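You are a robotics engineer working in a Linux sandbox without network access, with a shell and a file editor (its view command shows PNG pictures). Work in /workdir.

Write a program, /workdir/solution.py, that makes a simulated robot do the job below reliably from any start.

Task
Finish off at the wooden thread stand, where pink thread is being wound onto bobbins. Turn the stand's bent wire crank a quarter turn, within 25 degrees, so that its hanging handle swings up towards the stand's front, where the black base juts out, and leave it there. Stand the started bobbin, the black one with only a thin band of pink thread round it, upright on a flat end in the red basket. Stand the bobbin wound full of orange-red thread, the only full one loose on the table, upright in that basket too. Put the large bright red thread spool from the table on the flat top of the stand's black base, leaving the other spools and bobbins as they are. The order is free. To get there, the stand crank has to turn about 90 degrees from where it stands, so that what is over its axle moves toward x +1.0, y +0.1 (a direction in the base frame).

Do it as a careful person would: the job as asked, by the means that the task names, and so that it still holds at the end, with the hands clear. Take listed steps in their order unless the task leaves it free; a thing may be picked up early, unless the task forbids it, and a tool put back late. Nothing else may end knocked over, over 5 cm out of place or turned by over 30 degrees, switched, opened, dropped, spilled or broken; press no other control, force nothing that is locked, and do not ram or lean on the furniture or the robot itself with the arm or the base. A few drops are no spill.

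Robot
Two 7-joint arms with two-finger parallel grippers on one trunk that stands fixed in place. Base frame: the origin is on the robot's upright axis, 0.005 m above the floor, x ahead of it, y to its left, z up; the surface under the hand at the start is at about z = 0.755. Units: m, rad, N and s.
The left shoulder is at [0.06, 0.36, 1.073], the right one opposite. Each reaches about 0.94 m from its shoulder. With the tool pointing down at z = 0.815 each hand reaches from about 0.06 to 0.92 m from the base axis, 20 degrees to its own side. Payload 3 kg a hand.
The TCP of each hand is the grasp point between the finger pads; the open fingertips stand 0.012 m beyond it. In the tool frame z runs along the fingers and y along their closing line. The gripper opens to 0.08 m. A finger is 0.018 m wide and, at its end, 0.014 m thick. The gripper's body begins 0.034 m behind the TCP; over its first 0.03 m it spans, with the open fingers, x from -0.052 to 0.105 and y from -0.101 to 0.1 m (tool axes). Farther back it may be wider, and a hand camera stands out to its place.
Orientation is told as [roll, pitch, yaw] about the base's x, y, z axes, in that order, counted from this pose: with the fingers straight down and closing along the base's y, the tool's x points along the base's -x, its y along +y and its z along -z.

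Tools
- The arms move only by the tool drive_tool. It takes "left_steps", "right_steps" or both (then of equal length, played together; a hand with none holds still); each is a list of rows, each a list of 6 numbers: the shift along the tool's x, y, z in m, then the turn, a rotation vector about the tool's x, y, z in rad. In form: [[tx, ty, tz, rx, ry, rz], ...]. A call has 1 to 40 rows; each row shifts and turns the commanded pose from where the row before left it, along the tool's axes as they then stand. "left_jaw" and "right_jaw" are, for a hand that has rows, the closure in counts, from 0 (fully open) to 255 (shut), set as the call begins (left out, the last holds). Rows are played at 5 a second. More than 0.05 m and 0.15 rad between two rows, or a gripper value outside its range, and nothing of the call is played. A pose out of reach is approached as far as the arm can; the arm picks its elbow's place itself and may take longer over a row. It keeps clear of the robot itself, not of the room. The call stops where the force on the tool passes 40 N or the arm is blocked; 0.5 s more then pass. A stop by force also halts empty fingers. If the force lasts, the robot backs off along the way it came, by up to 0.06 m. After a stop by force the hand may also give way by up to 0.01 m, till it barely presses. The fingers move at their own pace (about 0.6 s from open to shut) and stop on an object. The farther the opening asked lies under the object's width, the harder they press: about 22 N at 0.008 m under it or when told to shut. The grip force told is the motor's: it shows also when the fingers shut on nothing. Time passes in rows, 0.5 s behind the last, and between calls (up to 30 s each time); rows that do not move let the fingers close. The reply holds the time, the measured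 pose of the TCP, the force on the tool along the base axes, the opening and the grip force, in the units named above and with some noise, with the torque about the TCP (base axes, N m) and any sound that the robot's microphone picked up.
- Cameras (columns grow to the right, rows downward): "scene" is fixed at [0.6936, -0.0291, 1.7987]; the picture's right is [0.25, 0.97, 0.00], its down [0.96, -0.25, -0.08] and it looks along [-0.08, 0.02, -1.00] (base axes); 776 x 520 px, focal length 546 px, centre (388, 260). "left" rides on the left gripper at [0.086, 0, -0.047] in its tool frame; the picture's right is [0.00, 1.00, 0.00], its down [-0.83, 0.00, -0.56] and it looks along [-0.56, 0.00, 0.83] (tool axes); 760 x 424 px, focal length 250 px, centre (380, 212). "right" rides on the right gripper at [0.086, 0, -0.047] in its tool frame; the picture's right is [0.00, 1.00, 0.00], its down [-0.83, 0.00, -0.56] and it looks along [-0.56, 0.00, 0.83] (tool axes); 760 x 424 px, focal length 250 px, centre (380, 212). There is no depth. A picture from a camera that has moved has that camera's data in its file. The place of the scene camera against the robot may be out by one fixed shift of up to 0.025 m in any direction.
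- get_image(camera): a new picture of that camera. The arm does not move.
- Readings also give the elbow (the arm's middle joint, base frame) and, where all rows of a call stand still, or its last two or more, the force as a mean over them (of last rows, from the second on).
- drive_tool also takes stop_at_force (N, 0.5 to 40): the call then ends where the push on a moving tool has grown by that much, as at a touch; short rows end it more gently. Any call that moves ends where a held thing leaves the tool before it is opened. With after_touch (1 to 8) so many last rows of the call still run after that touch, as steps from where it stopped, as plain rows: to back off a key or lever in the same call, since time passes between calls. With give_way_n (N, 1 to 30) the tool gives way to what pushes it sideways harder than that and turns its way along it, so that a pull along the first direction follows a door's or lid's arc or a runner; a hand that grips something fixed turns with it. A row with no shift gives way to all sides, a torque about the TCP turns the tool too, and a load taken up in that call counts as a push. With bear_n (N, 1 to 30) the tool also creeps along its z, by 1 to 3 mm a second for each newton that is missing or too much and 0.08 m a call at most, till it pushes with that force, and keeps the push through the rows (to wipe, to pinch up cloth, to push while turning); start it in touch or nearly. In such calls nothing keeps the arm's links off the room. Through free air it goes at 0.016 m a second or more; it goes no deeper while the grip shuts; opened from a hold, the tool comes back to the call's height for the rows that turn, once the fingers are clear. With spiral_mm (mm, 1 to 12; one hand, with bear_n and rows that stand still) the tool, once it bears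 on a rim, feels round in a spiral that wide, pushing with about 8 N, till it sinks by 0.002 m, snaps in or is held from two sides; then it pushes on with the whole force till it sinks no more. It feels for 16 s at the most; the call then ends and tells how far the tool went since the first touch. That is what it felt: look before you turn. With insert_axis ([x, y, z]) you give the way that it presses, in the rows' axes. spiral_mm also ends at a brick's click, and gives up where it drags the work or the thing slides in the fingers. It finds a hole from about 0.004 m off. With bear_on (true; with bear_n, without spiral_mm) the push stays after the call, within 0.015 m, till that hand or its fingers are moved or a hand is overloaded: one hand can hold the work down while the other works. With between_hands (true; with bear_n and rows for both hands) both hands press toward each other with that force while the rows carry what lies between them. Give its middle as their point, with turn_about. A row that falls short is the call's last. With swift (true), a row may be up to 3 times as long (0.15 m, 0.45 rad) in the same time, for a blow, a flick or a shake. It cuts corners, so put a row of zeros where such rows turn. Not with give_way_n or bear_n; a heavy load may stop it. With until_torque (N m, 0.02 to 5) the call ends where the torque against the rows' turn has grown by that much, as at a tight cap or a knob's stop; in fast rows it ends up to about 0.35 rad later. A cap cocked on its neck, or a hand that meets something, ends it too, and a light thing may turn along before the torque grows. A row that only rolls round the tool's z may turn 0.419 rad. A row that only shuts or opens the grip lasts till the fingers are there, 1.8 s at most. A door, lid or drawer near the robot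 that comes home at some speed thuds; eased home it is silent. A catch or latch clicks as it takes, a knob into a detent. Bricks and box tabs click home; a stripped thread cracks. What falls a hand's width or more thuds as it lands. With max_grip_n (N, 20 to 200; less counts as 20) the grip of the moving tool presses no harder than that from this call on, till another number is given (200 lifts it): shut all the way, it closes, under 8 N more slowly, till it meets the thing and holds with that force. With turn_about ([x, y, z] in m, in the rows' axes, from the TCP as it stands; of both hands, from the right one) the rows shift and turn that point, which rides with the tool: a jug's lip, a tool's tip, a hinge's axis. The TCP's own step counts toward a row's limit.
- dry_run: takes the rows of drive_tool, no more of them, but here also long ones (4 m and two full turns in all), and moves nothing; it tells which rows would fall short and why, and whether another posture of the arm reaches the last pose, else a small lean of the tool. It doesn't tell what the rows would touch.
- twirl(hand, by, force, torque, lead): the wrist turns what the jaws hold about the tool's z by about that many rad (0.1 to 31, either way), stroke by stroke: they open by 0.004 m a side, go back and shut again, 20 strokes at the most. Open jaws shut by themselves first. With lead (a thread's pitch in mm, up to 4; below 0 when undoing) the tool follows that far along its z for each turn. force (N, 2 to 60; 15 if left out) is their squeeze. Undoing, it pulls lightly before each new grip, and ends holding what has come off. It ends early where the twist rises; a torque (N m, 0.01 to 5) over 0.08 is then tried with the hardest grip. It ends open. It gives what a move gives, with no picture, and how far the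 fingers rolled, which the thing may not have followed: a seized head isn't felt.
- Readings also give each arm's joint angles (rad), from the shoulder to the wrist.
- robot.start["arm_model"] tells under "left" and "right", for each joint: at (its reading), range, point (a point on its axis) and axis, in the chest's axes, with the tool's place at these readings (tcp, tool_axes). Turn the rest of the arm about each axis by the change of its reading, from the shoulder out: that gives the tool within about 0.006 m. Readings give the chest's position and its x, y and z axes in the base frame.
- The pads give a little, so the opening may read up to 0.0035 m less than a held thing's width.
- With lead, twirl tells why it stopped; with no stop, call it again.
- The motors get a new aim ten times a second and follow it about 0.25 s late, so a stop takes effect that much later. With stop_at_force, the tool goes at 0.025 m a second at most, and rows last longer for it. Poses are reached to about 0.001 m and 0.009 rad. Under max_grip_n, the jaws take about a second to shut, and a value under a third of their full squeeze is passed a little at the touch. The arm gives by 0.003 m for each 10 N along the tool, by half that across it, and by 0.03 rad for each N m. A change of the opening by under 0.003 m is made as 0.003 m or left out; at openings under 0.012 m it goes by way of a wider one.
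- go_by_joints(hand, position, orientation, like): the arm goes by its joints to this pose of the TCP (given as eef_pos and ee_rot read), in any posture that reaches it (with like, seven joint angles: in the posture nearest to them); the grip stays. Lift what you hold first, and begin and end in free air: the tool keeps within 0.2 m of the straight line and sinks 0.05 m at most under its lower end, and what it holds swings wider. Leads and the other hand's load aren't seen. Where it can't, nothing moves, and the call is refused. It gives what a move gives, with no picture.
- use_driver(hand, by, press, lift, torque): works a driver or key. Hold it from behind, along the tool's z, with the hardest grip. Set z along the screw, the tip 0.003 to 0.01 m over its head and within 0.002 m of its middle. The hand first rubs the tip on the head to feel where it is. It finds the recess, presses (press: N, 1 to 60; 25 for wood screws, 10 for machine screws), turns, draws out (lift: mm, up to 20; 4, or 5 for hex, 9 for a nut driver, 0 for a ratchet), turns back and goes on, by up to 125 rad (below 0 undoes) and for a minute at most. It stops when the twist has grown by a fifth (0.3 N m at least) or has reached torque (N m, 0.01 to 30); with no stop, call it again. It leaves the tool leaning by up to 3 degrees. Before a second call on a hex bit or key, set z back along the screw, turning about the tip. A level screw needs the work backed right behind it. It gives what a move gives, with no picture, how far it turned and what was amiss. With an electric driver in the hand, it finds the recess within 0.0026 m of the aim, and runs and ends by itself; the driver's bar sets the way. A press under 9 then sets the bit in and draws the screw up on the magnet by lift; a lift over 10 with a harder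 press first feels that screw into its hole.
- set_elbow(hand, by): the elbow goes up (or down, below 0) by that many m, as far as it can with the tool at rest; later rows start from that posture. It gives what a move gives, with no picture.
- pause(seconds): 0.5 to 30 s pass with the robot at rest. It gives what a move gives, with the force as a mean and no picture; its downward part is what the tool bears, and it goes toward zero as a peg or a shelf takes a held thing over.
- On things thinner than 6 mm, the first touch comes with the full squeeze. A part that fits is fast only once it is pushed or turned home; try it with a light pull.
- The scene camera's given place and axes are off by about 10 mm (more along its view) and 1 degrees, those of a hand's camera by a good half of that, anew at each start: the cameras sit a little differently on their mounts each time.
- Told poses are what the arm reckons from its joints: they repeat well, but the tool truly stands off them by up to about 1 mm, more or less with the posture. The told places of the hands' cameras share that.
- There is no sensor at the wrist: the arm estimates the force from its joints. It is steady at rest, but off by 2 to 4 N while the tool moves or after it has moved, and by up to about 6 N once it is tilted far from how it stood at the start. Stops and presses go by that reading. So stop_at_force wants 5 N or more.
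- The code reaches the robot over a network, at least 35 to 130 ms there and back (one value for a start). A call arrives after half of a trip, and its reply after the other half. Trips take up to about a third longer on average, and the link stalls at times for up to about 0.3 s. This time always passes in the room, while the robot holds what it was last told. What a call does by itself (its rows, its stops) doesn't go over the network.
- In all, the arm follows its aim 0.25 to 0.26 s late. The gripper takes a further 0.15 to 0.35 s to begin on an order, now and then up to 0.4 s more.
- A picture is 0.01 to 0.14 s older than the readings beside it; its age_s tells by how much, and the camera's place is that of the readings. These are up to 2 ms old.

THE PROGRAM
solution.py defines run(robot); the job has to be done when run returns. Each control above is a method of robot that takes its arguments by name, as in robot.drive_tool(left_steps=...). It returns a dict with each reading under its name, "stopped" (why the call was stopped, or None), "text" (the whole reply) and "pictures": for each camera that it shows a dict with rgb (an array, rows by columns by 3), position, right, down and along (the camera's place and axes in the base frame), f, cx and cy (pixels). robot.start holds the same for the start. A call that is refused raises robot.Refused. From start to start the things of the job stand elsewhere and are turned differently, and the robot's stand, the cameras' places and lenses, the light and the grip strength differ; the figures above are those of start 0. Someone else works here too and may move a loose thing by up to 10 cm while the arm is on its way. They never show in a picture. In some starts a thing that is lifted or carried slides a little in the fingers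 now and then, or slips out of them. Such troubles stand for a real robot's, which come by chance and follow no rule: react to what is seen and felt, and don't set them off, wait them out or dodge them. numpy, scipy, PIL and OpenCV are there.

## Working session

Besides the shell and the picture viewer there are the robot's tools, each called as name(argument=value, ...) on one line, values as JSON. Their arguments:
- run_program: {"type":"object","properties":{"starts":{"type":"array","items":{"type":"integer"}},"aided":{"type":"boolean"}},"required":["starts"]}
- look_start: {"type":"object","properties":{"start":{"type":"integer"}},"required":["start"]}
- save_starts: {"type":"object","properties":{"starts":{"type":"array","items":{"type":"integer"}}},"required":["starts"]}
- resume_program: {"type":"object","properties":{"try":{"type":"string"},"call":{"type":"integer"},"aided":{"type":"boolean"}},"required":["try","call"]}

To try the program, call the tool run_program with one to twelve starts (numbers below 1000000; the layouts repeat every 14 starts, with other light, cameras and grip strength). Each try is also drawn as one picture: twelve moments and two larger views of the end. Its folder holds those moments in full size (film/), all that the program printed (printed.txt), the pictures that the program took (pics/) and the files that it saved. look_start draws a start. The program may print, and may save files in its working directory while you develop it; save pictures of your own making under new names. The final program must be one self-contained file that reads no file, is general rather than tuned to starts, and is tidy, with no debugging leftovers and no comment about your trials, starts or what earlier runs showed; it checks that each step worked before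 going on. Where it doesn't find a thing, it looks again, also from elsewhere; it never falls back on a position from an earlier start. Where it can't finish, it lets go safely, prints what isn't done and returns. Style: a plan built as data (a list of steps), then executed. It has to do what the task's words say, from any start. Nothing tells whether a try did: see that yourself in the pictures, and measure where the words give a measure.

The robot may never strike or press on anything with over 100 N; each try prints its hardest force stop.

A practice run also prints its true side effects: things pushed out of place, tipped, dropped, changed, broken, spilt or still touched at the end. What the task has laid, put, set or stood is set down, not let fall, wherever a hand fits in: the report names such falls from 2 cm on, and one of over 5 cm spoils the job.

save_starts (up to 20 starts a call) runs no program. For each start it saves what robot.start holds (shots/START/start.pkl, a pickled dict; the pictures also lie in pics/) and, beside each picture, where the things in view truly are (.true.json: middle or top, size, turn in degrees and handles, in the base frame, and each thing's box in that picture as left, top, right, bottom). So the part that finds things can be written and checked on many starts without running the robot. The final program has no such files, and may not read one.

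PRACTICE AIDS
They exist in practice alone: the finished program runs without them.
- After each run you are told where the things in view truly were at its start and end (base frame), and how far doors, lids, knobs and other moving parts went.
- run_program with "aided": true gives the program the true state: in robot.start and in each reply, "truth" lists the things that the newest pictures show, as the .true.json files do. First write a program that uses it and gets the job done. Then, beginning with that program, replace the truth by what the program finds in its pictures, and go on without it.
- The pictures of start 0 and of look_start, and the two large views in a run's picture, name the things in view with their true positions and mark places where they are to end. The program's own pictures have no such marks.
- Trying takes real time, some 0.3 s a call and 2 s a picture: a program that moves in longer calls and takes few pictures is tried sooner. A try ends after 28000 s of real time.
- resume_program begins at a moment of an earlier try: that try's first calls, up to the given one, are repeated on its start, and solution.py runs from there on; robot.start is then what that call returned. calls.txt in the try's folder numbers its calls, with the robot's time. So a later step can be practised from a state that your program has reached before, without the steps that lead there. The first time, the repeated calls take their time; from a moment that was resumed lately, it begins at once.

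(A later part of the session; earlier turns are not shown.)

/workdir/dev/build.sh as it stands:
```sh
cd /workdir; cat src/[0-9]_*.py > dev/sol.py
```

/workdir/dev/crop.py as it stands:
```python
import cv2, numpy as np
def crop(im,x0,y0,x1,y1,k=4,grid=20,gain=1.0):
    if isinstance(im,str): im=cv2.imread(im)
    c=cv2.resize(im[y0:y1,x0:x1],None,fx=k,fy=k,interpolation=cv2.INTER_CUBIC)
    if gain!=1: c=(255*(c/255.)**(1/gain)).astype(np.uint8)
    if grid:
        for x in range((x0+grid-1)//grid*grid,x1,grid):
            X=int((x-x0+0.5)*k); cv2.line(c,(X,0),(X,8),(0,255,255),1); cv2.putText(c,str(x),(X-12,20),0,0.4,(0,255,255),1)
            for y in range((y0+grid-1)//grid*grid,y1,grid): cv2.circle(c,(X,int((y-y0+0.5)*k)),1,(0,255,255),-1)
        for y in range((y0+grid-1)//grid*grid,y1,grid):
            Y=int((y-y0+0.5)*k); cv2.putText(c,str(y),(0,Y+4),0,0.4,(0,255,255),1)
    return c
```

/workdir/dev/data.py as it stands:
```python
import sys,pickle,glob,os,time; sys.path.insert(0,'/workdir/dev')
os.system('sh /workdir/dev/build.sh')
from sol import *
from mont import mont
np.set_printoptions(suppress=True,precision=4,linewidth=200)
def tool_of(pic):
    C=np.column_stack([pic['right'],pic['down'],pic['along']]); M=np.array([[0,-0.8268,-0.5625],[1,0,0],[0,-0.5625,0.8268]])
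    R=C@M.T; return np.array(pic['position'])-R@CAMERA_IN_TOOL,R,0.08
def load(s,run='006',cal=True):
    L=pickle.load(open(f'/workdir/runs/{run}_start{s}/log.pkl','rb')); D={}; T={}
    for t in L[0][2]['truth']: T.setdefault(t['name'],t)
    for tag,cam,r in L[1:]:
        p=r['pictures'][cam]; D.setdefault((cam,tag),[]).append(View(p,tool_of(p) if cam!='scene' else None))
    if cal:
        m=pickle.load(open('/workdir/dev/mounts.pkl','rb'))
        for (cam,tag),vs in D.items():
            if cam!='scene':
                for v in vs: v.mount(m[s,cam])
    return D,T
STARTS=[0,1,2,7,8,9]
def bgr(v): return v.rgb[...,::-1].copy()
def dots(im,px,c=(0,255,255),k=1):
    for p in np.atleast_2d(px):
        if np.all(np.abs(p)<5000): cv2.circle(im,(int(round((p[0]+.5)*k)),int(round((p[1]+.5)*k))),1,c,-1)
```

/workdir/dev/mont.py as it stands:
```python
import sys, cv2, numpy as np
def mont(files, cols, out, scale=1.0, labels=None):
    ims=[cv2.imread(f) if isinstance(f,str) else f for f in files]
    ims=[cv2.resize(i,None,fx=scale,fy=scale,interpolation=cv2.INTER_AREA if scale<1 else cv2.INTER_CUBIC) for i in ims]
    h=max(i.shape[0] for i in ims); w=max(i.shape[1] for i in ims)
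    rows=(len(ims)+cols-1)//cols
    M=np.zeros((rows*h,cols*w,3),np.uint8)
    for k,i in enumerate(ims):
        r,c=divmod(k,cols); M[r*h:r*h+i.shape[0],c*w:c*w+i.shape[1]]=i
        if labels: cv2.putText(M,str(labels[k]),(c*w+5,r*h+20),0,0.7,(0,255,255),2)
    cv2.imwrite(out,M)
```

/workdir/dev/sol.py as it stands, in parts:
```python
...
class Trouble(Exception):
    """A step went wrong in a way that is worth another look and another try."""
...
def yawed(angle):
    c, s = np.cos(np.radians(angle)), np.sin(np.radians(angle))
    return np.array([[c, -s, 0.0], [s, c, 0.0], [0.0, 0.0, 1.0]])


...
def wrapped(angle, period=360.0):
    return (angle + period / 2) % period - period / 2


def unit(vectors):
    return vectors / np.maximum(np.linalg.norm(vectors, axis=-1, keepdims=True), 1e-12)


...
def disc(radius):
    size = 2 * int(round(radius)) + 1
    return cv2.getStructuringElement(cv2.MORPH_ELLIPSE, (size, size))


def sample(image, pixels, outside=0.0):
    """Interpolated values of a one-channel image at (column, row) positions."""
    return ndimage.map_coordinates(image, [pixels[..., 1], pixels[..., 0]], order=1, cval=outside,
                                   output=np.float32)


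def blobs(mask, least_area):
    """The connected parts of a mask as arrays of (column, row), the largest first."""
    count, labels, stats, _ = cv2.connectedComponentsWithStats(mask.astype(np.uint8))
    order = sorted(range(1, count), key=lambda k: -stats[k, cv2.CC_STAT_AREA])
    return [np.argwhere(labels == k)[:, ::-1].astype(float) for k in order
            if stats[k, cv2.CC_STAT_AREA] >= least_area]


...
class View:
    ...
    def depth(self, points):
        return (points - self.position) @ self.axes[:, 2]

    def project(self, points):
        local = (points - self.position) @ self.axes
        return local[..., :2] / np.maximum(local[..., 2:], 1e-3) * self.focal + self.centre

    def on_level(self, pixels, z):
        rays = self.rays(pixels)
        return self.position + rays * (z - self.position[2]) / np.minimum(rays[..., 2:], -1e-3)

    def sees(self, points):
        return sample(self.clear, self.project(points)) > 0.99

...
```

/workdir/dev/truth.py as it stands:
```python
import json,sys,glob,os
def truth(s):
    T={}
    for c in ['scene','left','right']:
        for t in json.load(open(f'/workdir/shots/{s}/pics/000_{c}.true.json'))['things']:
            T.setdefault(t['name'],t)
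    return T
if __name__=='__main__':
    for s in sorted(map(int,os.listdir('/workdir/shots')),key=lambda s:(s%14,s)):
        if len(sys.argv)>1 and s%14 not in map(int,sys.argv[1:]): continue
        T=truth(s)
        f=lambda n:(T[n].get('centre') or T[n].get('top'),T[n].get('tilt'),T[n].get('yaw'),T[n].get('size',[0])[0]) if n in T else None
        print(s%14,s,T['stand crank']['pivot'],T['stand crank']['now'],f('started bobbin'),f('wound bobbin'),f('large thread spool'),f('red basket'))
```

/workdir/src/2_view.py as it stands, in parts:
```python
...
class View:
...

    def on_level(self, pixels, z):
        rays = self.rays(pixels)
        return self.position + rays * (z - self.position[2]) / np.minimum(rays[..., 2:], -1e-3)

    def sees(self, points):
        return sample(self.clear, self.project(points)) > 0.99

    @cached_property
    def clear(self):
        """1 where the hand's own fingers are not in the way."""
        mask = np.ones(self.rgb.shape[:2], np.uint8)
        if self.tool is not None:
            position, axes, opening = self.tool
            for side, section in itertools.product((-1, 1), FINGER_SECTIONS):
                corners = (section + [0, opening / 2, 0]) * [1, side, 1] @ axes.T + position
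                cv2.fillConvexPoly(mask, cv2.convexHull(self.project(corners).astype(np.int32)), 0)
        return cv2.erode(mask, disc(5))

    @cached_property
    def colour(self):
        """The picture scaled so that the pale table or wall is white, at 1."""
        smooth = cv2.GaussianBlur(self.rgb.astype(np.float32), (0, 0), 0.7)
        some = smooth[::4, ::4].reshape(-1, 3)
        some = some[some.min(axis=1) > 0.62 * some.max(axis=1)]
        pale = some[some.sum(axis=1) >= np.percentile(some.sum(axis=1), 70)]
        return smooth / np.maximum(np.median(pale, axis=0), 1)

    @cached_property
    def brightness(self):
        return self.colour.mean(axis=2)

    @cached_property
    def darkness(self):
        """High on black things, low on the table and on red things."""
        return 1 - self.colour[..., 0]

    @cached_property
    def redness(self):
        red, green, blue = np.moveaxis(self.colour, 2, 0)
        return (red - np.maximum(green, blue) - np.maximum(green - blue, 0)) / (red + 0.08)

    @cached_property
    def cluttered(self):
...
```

View /workdir/dev/m1.png

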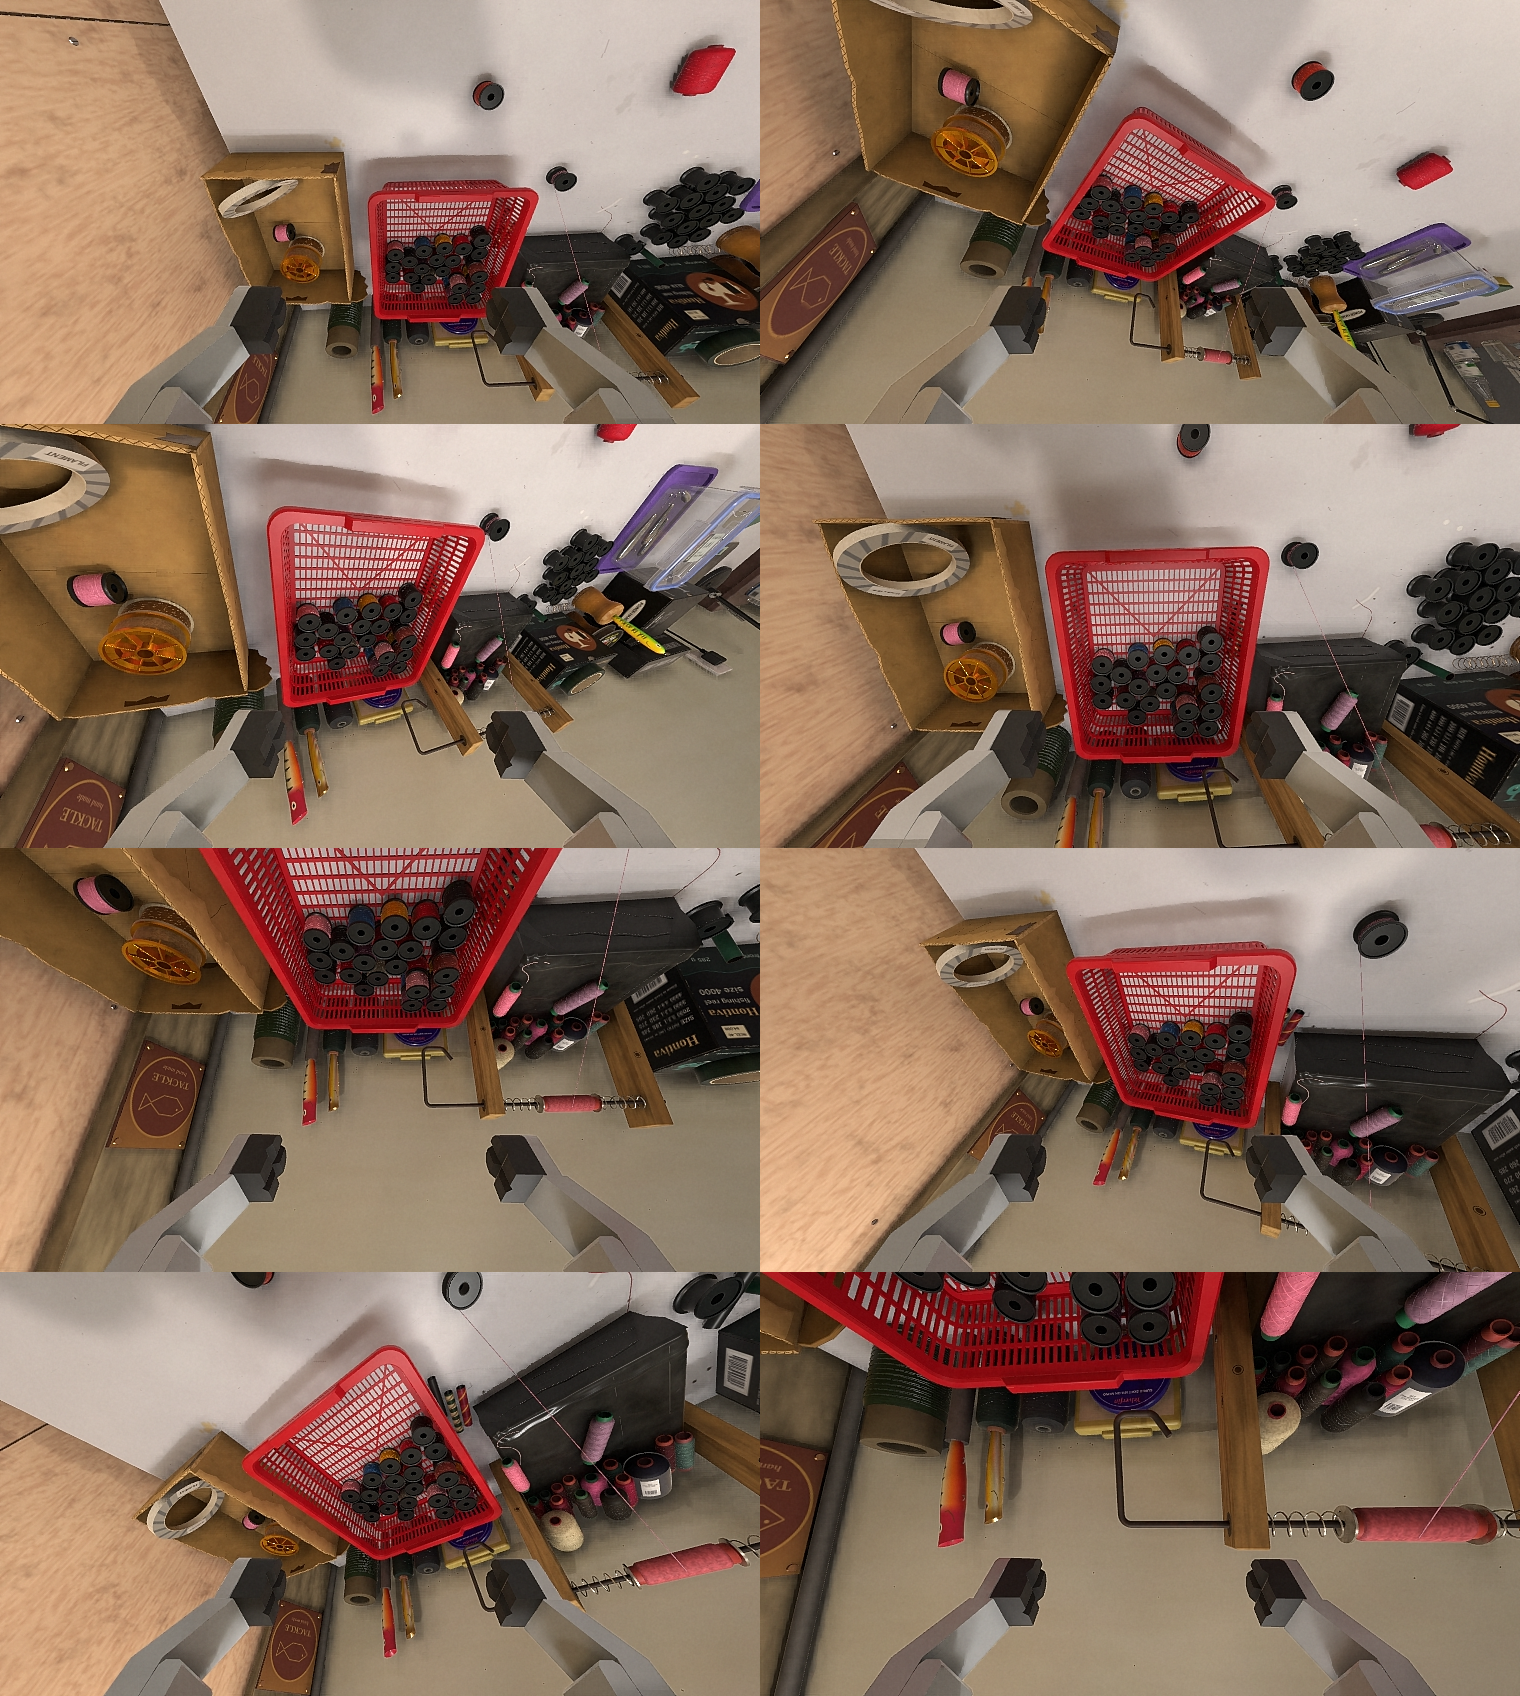

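```bash
cd /workdir/dev && python -c "
from truth import *
import numpy as np
for s in sorted(map(int,os.listdir('/workdir/shots')),key=lambda s:(s%14,s)):
    T=truth(s); z=None
    for n in ['started bobbin','wound bobbin','large thread spool','empty bobbin']:
        if n in T: z=T[n]['foot_top_z'][0]
    c=T['stand crank']; g=lambda n:T[n]['size'] if n in T else None
    print(s%14,s,z,round(c['pivot'][2]-z,3),c['now'],g('thread stand base'),round(T['thread stand base']['top'][2]-z,3) if 'thread stand base' in T else None,g('red basket'),g('started bobbin'),g('wound bobbin'),g('large thread spool'))
"; ls /workdir/shots/0 /workdir/shots/0/pics
```

```text
0 0 0.755 0.214 0.0 [0.16, 0.084] 0.078 [0.2, 0.26] [0.034, 0.034, 0.03] [0.034, 0.034, 0.03] [0.04, 0.039, 0.058]
0 14 0.755 0.214 0.0 [0.16, 0.084] 0.078 [0.2, 0.26] [0.034, 0.034, 0.03] [0.034, 0.034, 0.03] [0.04, 0.039, 0.058]
0 28 0.755 0.214 0.0 [0.16, 0.084] 0.078 [0.2, 0.26] [0.034, 0.034, 0.03] [0.034, 0.034, 0.03] [0.04, 0.039, 0.058]
1 1 0.762 0.214 0.0 [0.16, 0.084] 0.078 [0.196, 0.255] [0.033, 0.033, 0.029] [0.033, 0.033, 0.029] [0.04, 0.039, 0.058]
1 15 0.762 0.214 0.0 [0.16, 0.084] 0.078 [0.196, 0.255] [0.033, 0.033, 0.029] [0.033, 0.033, 0.029] [0.04, 0.039, 0.058]
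1 29 0.762 0.214 0.0 [0.16, 0.084] 0.078 [0.196, 0.255] [0.033, 0.033, 0.029] [0.033, 0.033, 0.029] [0.04, 0.039, 0.058]
2 2 0.765 0.214 0.0 [0.16, 0.084] 0.078 [0.193, 0.251] [0.032, 0.032, 0.029] [0.032, 0.032, 0.029] [0.04, 0.039, 0.058]
2 16 0.765 0.214 0.0 [0.16, 0.084] 0.078 [0.193, 0.251] [0.032, 0.032, 0.029] [0.032, 0.032, 0.029] [0.04, 0.039, 0.058]
2 30 0.765 0.214 0.0 [0.16, 0.084] 0.078 [0.193, 0.251] [0.032, 0.032, 0.029] [0.032, 0.032, 0.029] [0.04, 0.039, 0.058]
3 3 0.752 0.215 0.0 [0.16, 0.084] 0.078 [0.188, 0.244] [0.032, 0.032, 0.028] [0.032, 0.032, 0.028] [0.04, 0.039, 0.058]
3 17 0.752 0.215 0.0 [0.16, 0.084] 0.078 [0.188, 0.244] [0.032, 0.032, 0.028] [0.032, 0.032, 0.028] [0.04, 0.039, 0.058]
3 31 0.752 0.215 0.0 [0.16, 0.084] 0.078 [0.188, 0.244] [0.032, 0.032, 0.028] [0.032, 0.032, 0.028] [0.04, 0.039, 0.058]
4 4 0.767 0.214 0.0 [0.16, 0.084] 0.078 [0.196, 0.255] [0.033, 0.033, 0.029] [0.033, 0.033, 0.029] [0.04, 0.039, 0.058]
5 5 0.751 0.214 0.0 [0.16, 0.084] 0.078 [0.185, 0.241] [0.031, 0.031, 0.028] [0.031, 0.031, 0.028] [0.04, 0.039, 0.058]
6 6 0.753 0.215 0.1 [0.16, 0.084] 0.078 [0.193, 0.25] [0.032, 0.032, 0.029] [0.032, 0.032, 0.029] [0.04, 0.039, 0.058]
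7 7 0.76 0.214 0.0 [0.16, 0.084] 0.078 [0.186, 0.241] [0.031, 0.031, 0.028] [0.031, 0.031, 0.028] [0.04, 0.039, 0.058]
7 777777 0.76 0.214 0.0 [0.16, 0.084] 0.078 [0.186, 0.241] [0.031, 0.031, 0.028] [0.031, 0.031, 0.028] [0.04, 0.039, 0.058]
8 8 0.753 0.214 0.0 [0.16, 0.084] 0.078 [0.186, 0.242] [0.031, 0.031, 0.028] [0.031, 0.031, 0.028] [0.04, 0.039, 0.058]
9 9 0.765 0.215 0.0 [0.16, 0.084] 0.078 [0.19, 0.247] [0.032, 0.032, 0.028] [0.032, 0.032, 0.028] [0.04, 0.039, 0.058]
9 1003 0.765 0.215 0.0 [0.16, 0.084] 0.078 [0.19, 0.247] [0.032, 0.032, 0.028] [0.032, 0.032, 0.028] [0.04, 0.039, 0.058]
10 10 0.766 0.215 0.0 [0.16, 0.084] 0.078 [0.191, 0.248] [0.032, 0.032, 0.029] [0.032, 0.032, 0.029] [0.04, 0.039, 0.058]
10 1004 0.766 0.215 0.0 [0.16, 0.084] 0.078 [0.191, 0.248] [0.032, 0.032, 0.029] [0.032, 0.032, 0.029] [0.04, 0.039, 0.058]
11 11 0.762 0.215 0.0 [0.16, 0.084] 0.078 [0.195, 0.253] [0.033, 0.033, 0.029] [0.033, 0.033, 0.029] [0.04, 0.039, 0.058]
11 50005 0.762 0.215 0.0 [0.16, 0.084] 0.078 [0.195, 0.253] [0.033, 0.033, 0.029] [0.033, 0.033, 0.029] [0.04, 0.039, 0.058]
12 12 0.758 0.214 0.0 [0.16, 0.084] 0.078 [0.197, 0.256] [0.033, 0.033, 0.03] [0.033, 0.033, 0.03] [0.04, 0.039, 0.058]
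13 13 0.763 0.214 0.0 [0.16, 0.084] 0.078 [0.19, 0.247] [0.032, 0.032, 0.029] [0.032, 0.032, 0.029] [0.04, 0.039, 0.058]
/workdir/shots/0:
pics
start.pkl

/workdir/shots/0/pics:
000_left.json
000_left.png
000_left.true.json
000_right.json
000_right.png
000_right.true.json
000_scene.json
000_scene.png
000_scene.true.json
```

```bash
cd /workdir && cat > src/3_fit.py <<'EOF'
# ---------------------------------------------------------------- fitting shapes to pictures

def hull_segments(pixels):
    corners = cv2.convexHull(pixels.astype(np.float32), returnPoints=False)[:, 0]
    return np.column_stack([corners, np.roll(corners, -1)])


def chain_segments(pixels):
    return np.column_stack([np.arange(len(pixels) - 1), np.arange(1, len(pixels))])


def falling_edge(feature):
    """Scores places along outward lines by how steeply the named image feature falls there."""
    return lambda view, pixels: -np.gradient(sample(getattr(view, feature), pixels), axis=1) / PROBE_STEP


def dark_line(view, pixels):
    return ndimage.gaussian_filter1d(sample(view.wiry, pixels), 1.5 / PROBE_STEP, axis=1) / 3


PROBE_STEP = 0.25
CLEAR_EDGE = 0.05


def match_edges(view, points, segments_of, score, reach):
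    """For marks spread along a model's drawing: their recipe, their normal, the nearest edge and its strength."""
    pixels = view.project(points)
    segments = segments_of(pixels)
    spans = pixels[segments[:, 1]] - pixels[segments[:, 0]]
    lengths = np.linalg.norm(spans, axis=1) + 1e-9
    places = np.linspace(0, lengths.sum(), int(np.clip(lengths.sum() / 3, 12, 160)), endpoint=False)
    which = np.searchsorted(np.cumsum(lengths), places, side="right")
    share = 1 - (np.cumsum(lengths)[which] - places) / lengths[which]
    corners = np.eye(len(points))
    recipe = corners[segments[which, 0]] * (1 - share[:, None]) + corners[segments[which, 1]] * share[:, None]
    marks = recipe @ points
    seen = view.sees(marks) & (view.depth(marks) > 0.04)
    recipe, marks, normals = recipe[seen], marks[seen], unit(spans[which][seen])[:, ::-1] * [1, -1]
    width = np.clip(reach * view.focal / max(view.depth(points).mean(), 0.04), 2.0, 30.0)
    offsets = np.arange(-width, width + PROBE_STEP / 2, PROBE_STEP)
    probes = view.project(marks)[:, None] + offsets[:, None] * normals[:, None]
    scores = score(view, probes) * (sample(view.clear, probes) > 0.99)
    best = np.argmax(scores * np.exp(-0.7 * (offsets / width) ** 2), axis=1)
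    rows = np.arange(len(best))
    return recipe, normals, probes[rows, best], np.clip(scores[rows, best] / CLEAR_EDGE, 0, 1)


def fit_shape(views, shape, segments_of, score, start, spread, reaches):
    """Adjust a shape's parameters till its drawing lies on the pictures' edges.

    Returns the parameters and, for each view, the share of the drawing that the picture bears out.
    """
    start, spread = np.array(start, float), np.array(spread, float)
    parameters = start

    def gaps(values, matches):
        points = shape(values)
        return [((view.project(recipe @ points) - found) * normals).sum(axis=1)
                for view, (recipe, normals, found, _) in zip(views, matches)]

    def misses(values, matches, softness):
        gap = np.concatenate(gaps(values, matches))
        strength = np.concatenate([match[3] for match in matches])
        return np.concatenate([strength * gap / np.hypot(1, gap / softness), (values - start) / spread])

    for reach in reaches:
        matches = [match_edges(view, shape(parameters), segments_of, score, reach) for view in views]
        parameters = least_squares(misses, parameters, x_scale=spread, max_nfev=12,
                                   args=(matches, max(reach * 300, 0.7))).x
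    support = [np.sum(match[3] * (np.abs(gap) < 1.2)) / len(gap) if len(gap) >= 10 else np.nan
               for gap, match in zip(gaps(parameters, matches), matches)]
    return parameters, np.array(support)


def typical(support):
    """The support in the better half of the views that show the shape at all."""
    shown = np.sort(support[~np.isnan(support)])
    return shown[len(shown) // 2:].mean() if len(shown) else 0.0


EOF
cat > src/4_scene.py <<'EOF'
# ---------------------------------------------------------------- the basket

@dataclass
class Frame:
    """Level axes whose x points away from the robot."""
    origin: np.ndarray
    yaw: float

    def world(self, local):
        return self.origin + np.asarray(local, float) @ yawed(self.yaw).T

    def local(self, points):
        return (points - self.origin) @ yawed(self.yaw)


def rounded_rectangle(half_length, half_width, radius, z):
    angles = np.radians(np.repeat([0, 90, 180, 270], 5) + np.tile(np.linspace(0, 90, 5), 4))
    signs = np.repeat([[1, 1], [-1, 1], [-1, -1], [1, -1]], 5, axis=0)
    flat = signs * [half_length - radius, half_width - radius] + radius * np.column_stack([np.cos(angles), np.sin(angles)])
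    return np.column_stack([flat, np.full(len(flat), z)])


@dataclass
class Basket(Frame):
    """The origin is on the table under the basket's middle; the shape is given at scale 1."""
    scale: float

    OUTLINE = np.vstack([rounded_rectangle(0.158, 0.128, 0.025, 0.080),
                         rounded_rectangle(0.158, 0.128, 0.025, 0.069),
                         rounded_rectangle(0.133, 0.103, 0.015, 0.0)])

    def refitted(self, views, reaches):
        def shape(values):
            return Frame(values[:3], values[3]).world(self.OUTLINE * values[4])

        values, support = fit_shape(views, shape, hull_segments, falling_edge("redness"),
                                    [*self.origin, self.yaw, self.scale], [0.02, 0.02, 0.01, 10, 0.03], reaches)
        return Basket(values[:3], values[3], values[4]), typical(support)


def find_basket(views, table):
    """Starts from the largest red patch of each view and keeps the fit that the pictures bear out best."""
    fits = []
    for view in views:
        patches = blobs(cv2.morphologyEx((view.redness > 0.45).astype(np.uint8), cv2.MORPH_CLOSE, disc(3)), 3000)
        if patches:
            spots = view.on_level(cv2.convexHull(patches[0].astype(np.float32))[:, 0], table + 0.075)
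            middle, sides, angle = cv2.minAreaRect(spots[:, :2].astype(np.float32))
            if 0.2 < min(sides) and max(sides) < 0.4:
                yaw = wrapped(angle + 90 * (sides[1] > sides[0]), 180)
                fits.append(Basket(np.array([*middle, table]), yaw, 0.96).refitted(views, (0.03, 0.015, 0.006, 0.003)))
                print(fits[-1])
    basket, support = max(fits, key=lambda fit: fit[1], default=(None, 0))
    if support < 0.4:
        raise Trouble("the basket is not in sight")
    return basket


EOF
cd dev && python -c "
from data import *
for s in STARTS:
    D,T=load(s); z=T['wound bobbin']['foot_top_z'][0]
    t=time.time(); b=find_basket(D['right','over'],0.755); k=T['red basket']
    print(s,'err',(b.origin-[*k['top'][:2],z])*1000,b.yaw-k['yaw']-90,b.scale-k['size'][1]/0.26,time.time()-t)
"
```

```text
(Basket(origin=array([ 0.806 , -0.1375,  0.7556]), yaw=np.float64(1.8274242754787717), scale=np.float64(0.9974159605999626)), np.float32(0.9242179))
(Basket(origin=array([ 0.806 , -0.1375,  0.7556]), yaw=np.float64(1.8229375956260416), scale=np.float64(0.9974206070008154)), np.float32(0.92329013))
(Basket(origin=array([ 0.806 , -0.1375,  0.7556]), yaw=np.float64(1.817171396972426), scale=np.float64(0.9974011998394388)), np.float32(0.923296))
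(Basket(origin=array([ 0.806 , -0.1375,  0.7556]), yaw=np.float64(1.8263996809600878), scale=np.float64(0.9973917162593299)), np.float32(0.92329085))
(Basket(origin=array([ 0.8436, -0.1363,  0.7564]), yaw=np.float64(1.7509696772106131), scale=np.float64(0.9944542681082553)), np.float32(0.7487946))
(Basket(origin=array([ 0.806 , -0.1375,  0.7556]), yaw=np.float64(1.8234172055048514), scale=np.float64(0.9974256521506562)), np.float32(0.9217196))
(Basket(origin=array([ 0.8184, -0.1371,  0.7567]), yaw=np.float64(1.93461444550762), scale=np.float64(0.993372305214981)), np.float32(0.72438806))
0 err [-0.0204  0.4739  0.5666] -0.1725757245212236 -0.0025840394000373745 0.752511739730835
(Basket(origin=array([ 0.741 , -0.2627,  0.763 ]), yaw=np.float64(-9.234175491858682), scale=np.float64(0.976422637996277)), np.float32(0.8852081))
(Basket(origin=array([ 0.741 , -0.2627,  0.763 ]), yaw=np.float64(-9.249189825073987), scale=np.float64(0.9764116066394555)), np.float32(0.88714856))
(Basket(origin=array([ 0.741 , -0.2627,  0.763 ]), yaw=np.float64(-9.23229230491587), scale=np.float64(0.9764334089970315)), np.float32(0.88671917))
(Basket(origin=array([ 0.741 , -0.2627,  0.763 ]), yaw=np.float64(-9.23624487836699), scale=np.float64(0.9764754449915155)), np.float32(0.8870559))
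(Basket(origin=array([ 0.7986, -0.2763,  0.7505]), yaw=np.float64(80.78280862145701), scale=np.float64(0.9287408563363267)), np.float32(0.6165678))
(Basket(origin=array([ 0.7611, -0.2662,  0.7631]), yaw=np.float64(-9.16974870180203), scale=np.float64(0.9715869309807866)), np.float32(0.71999073))
(Basket(origin=array([ 0.7588, -0.2658,  0.7633]), yaw=np.float64(-9.194660987867099), scale=np.float64(0.9710930165294436)), np.float32(0.70943177))
1 err [-0.0285  0.3087  1.0115] -0.24918982507398368 -0.0043576241297752505 0.8065307140350342
(Basket(origin=array([ 0.7162, -0.1822,  0.7659]), yaw=np.float64(-4.35541635553625), scale=np.float64(0.9629469218512369)), np.float32(0.8788979))
(Basket(origin=array([ 0.7338, -0.1837,  0.7653]), yaw=np.float64(-4.308363847839378), scale=np.float64(0.9593703945370216)), np.float32(0.7319486))
(Basket(origin=array([ 0.7162, -0.1822,  0.7659]), yaw=np.float64(-4.360740770453429), scale=np.float64(0.9629615759009061)), np.float32(0.87889767))
(Basket(origin=array([ 0.7162, -0.1822,  0.7659]), yaw=np.float64(-4.361386356281407), scale=np.float64(0.9629466397781508)), np.float32(0.88046086))
(Basket(origin=array([ 0.7652, -0.186 ,  0.7814]), yaw=np.float64(85.71225845974503), scale=np.float64(0.7826124463564391)), np.float32(0.7204926))
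(Basket(origin=array([ 0.7339, -0.1837,  0.7654]), yaw=np.float64(-4.329129510380424), scale=np.float64(0.9593861000026891)), np.float32(0.7471037))
(Basket(origin=array([ 0.7162, -0.1822,  0.7659]), yaw=np.float64(-4.357321019209935), scale=np.float64(0.9629273435065648)), np.float32(0.8804618))
2 err [0.1874 0.7522 0.909 ] -0.35732101920993387 -0.00245727187805056 0.8038451671600342
(Basket(origin=array([ 0.7777, -0.2765,  0.7621]), yaw=np.float64(-10.510223090187417), scale=np.float64(0.9254164839055482)), np.float32(0.9190023))
(Basket(origin=array([ 0.7777, -0.2765,  0.7621]), yaw=np.float64(-10.507736511478841), scale=np.float64(0.9253979927890064)), np.float32(0.923017))
(Basket(origin=array([ 0.7777, -0.2765,  0.7621]), yaw=np.float64(-10.51111844283034), scale=np.float64(0.9254185003928928)), np.float32(0.920671))
(Basket(origin=array([ 0.7777, -0.2765,  0.7621]), yaw=np.float64(-10.510769277097454), scale=np.float64(0.9253904227912353)), np.float32(0.92229474))
(Basket(origin=array([ 0.797 , -0.2804,  0.762 ]), yaw=np.float64(-10.457883417598099), scale=np.float64(0.9220108804510033)), np.float32(0.71184576))
(Basket(origin=array([ 0.7777, -0.2765,  0.7621]), yaw=np.float64(-10.50970299634099), scale=np.float64(0.92538046113735)), np.float32(0.92301404))
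(Basket(origin=array([ 0.7777, -0.2765,  0.7621]), yaw=np.float64(-10.509030488343075), scale=np.float64(0.9253770605079383)), np.float32(0.9230155))
7 err [0.738  0.46   2.0867] -0.5077365114788392 -0.0015250841340704868 0.7092711925506592
(Basket(origin=array([ 0.7737, -0.2271,  0.7541]), yaw=np.float64(-10.965995761581027), scale=np.float64(0.9329869046772581)), np.float32(0.8911711))
(Basket(origin=array([ 0.7737, -0.2271,  0.7541]), yaw=np.float64(-10.967886525021072), scale=np.float64(0.932978683495207)), np.float32(0.891178))
(Basket(origin=array([ 0.7737, -0.2271,  0.7541]), yaw=np.float64(-10.96852786367555), scale=np.float64(0.9329956046062594)), np.float32(0.8894643))
(Basket(origin=array([ 0.7737, -0.2271,  0.754 ]), yaw=np.float64(-10.967483598283593), scale=np.float64(0.9329957566628865)), np.float32(0.8911776))
(Basket(origin=array([ 0.7737, -0.2271,  0.7541]), yaw=np.float64(-10.968464252893057), scale=np.float64(0.9327169665603224)), np.float32(0.8927064))
(Basket(origin=array([ 0.7737, -0.2271,  0.7541]), yaw=np.float64(-10.968995431701144), scale=np.float64(0.9329976125952616)), np.float32(0.89117366))
(Basket(origin=array([ 0.7737, -0.2271,  0.754 ]), yaw=np.float64(-10.969311116172467), scale=np.float64(0.9330150997198198)), np.float32(0.8894613))
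8 err [ 0.7233 -0.0516  1.0715] 0.03153574710694329 0.0019477357910917537 0.8506605625152588
(Basket(origin=array([ 0.7693, -0.2052,  0.768 ]), yaw=np.float64(-8.942727921157003), scale=np.float64(0.9458682938902395)), np.float32(0.8697863))
(Basket(origin=array([ 0.7693, -0.2052,  0.768 ]), yaw=np.float64(-8.939933314376239), scale=np.float64(0.9458598033186092)), np.float32(0.869144))
(Basket(origin=array([ 0.7693, -0.2052,  0.768 ]), yaw=np.float64(-8.94205686683538), scale=np.float64(0.9458862639004672)), np.float32(0.86914825))
(Basket(origin=array([ 0.7693, -0.2052,  0.768 ]), yaw=np.float64(-8.935591462095855), scale=np.float64(0.9459068986983996)), np.float32(0.8691443))
(Basket(origin=array([ 0.819 , -0.2131,  0.7683]), yaw=np.float64(-9.085882312367751), scale=np.float64(0.9427143026322765)), np.float32(0.72900593))
(Basket(origin=array([ 0.7693, -0.2052,  0.768 ]), yaw=np.float64(-8.942495134377566), scale=np.float64(0.945869152779574)), np.float32(0.87346345))
(Basket(origin=array([ 0.7693, -0.2052,  0.768 ]), yaw=np.float64(-8.941697549340505), scale=np.float64(0.9459172583116188)), np.float32(0.8675861))
9 err [ 1.2861 -0.1952  3.0087] 0.057504865622433954 -0.004130847220426004 0.7761547565460205
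```

```bash
cd /workdir && sed -i '/print(fits\[-1\])/d' src/4_scene.py && cd dev && python -c "
from data import *
from crop import crop
ims=[]
for s in STARTS:
    D,T=load(s)
    for n,h in [('started bobbin','right'),('wound bobbin','right'),('large thread spool','left')]:
        for v in [D[h,'over'][0]]+D[h,n][::2]:
            p=v.project(np.array(T[n]['centre'])); k=0.045*v.focal/v.depth(np.array(T[n]['centre']))
            M=np.array([[85/k,0,85-p[0]*85/k],[0,85/k,85-p[1]*85/k]])
            ims.append(cv2.warpAffine(bgr(v),M,(170,170),flags=cv2.INTER_CUBIC))
mont(ims,9,'m1.png')
"
```

```text
(no output)
```

View /workdir/dev/m1.png

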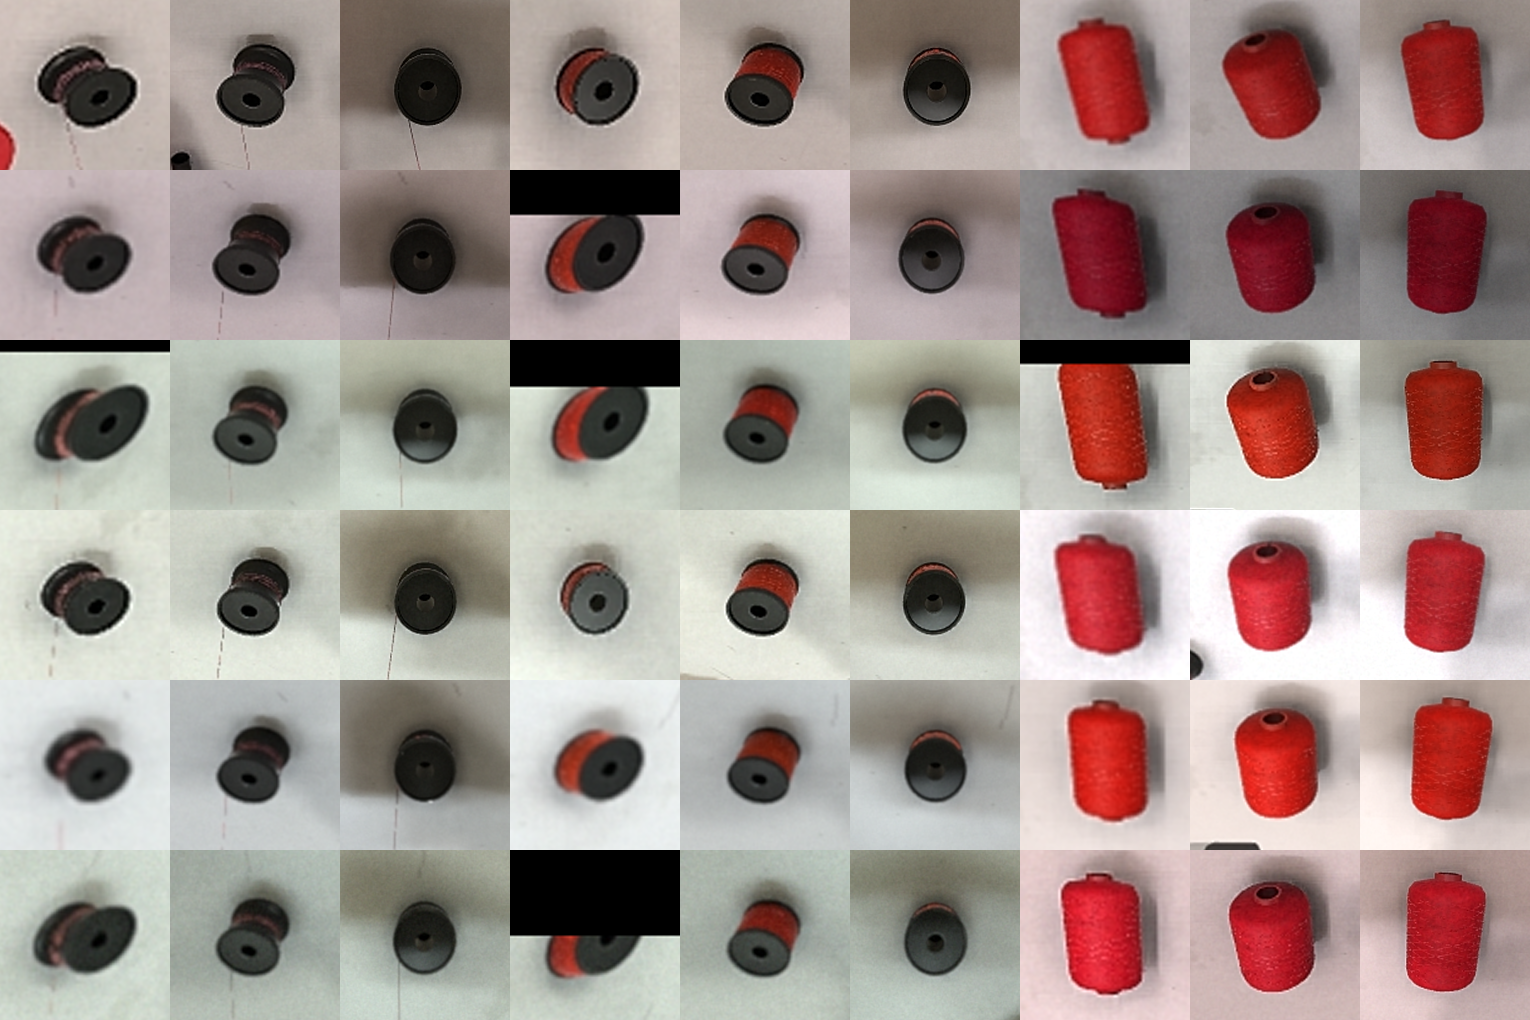

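```bash
cd /workdir && python - <<'EOF'
import re
p='src/2_view.py'; s=open(p).read()
a=s.index('    @cached_property\n    def redness'); b=s.index('    @cached_property\n    def wiry')
s=s[:a]+'''    @cached_property
    def red_excess(self):
        """High on red things, low on grey, brown and yellow ones."""
        red, green, blue = np.moveaxis(self.colour, 2, 0)
        return red - np.maximum(green, blue) - np.maximum(green - blue, 0)

    @cached_property
    def redness(self):
        """The red excess whatever the shade."""
        return self.red_excess / (self.colour[..., 0] + 0.08)

    @cached_property
    def cluttered(self):
        """1 wherever something other than the bare table shows; specks and threads don't count."""
        spread = np.ptp(self.colour, axis=2) / (self.colour.max(axis=2) + 0.05)
        ground = cv2.dilate(cv2.blur(self.brightness, (5, 5)), np.ones((61, 61), np.uint8))
        mask = ((self.brightness < np.clip(0.55 * ground, 0.25, 0.5)) & (self.brightness < 0.36)) | (spread > 0.4)
        mask = cv2.morphologyEx(mask.astype(np.uint8), cv2.MORPH_CLOSE, disc(1))
        return cv2.morphologyEx(mask, cv2.MORPH_OPEN, disc(1))

    @cached_property
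    def bulk(self):
        """How deep each pixel lies inside a thing, in pixels."""
        solid = cv2.morphologyEx(self.cluttered, cv2.MORPH_CLOSE, disc(2))
        count, labels, stats, _ = cv2.connectedComponentsWithStats(1 - solid)
        return cv2.distanceTransform(solid | (stats[labels, cv2.CC_STAT_AREA] < 900), cv2.DIST_L2, 5)

'''+s[b:]
open(p,'w').write(s)
p='src/4_scene.py'; s=open(p).read()
s=s.replace('falling_edge("redness")','falling_edge("red_excess")')
open(p,'w').write(s)
EOF
cd dev && python -c "
from data import *
ims=[]
for s in STARTS:
    D,T=load(s); z=T['wound bobbin']['foot_top_z'][0]
    t=time.time(); b=find_basket(D['right','over'],0.755); k=T['red basket']
    print(s,'err',(b.origin-[*k['top'][:2],z])*1000,b.yaw-k['yaw']-90,b.scale-k['size'][1]/0.26,time.time()-t)
    for v in [D['right','over'][0],D['right','started bobbin'][2],D['left','large thread spool'][2]]:
        im=bgr(v); m=v.bulk>0; im[m]=im[m]//2+np.array([0,100,0],np.uint8); ims.append(im)
mont(ims,3,'m1.png',0.66)
"
```

```text
0 err [-0.3292  0.3342 -0.4605] -0.14855227784009628 -0.005605486589031261 0.6185646057128906
1 err [-0.6672 -0.1013 -0.014 ] -0.09177396387346448 -0.007390723864268978 0.7036848068237305
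2 err [-0.4002  0.723  -0.0134] -0.3652022151718626 -0.0056406364739673975 0.7663123607635498
7 err [0.4499 0.1257 0.9905] -0.3929472759657955 -0.0029633449731863992 0.6509363651275635
8 err [ 0.2745 -0.2892 -0.4083] 0.09484875535567028 -0.001034710827949148 0.6494276523590088
9 err [ 0.798  -0.4024  1.4808] 0.11875521931315802 -0.007351609196784681 0.7249314785003662
```

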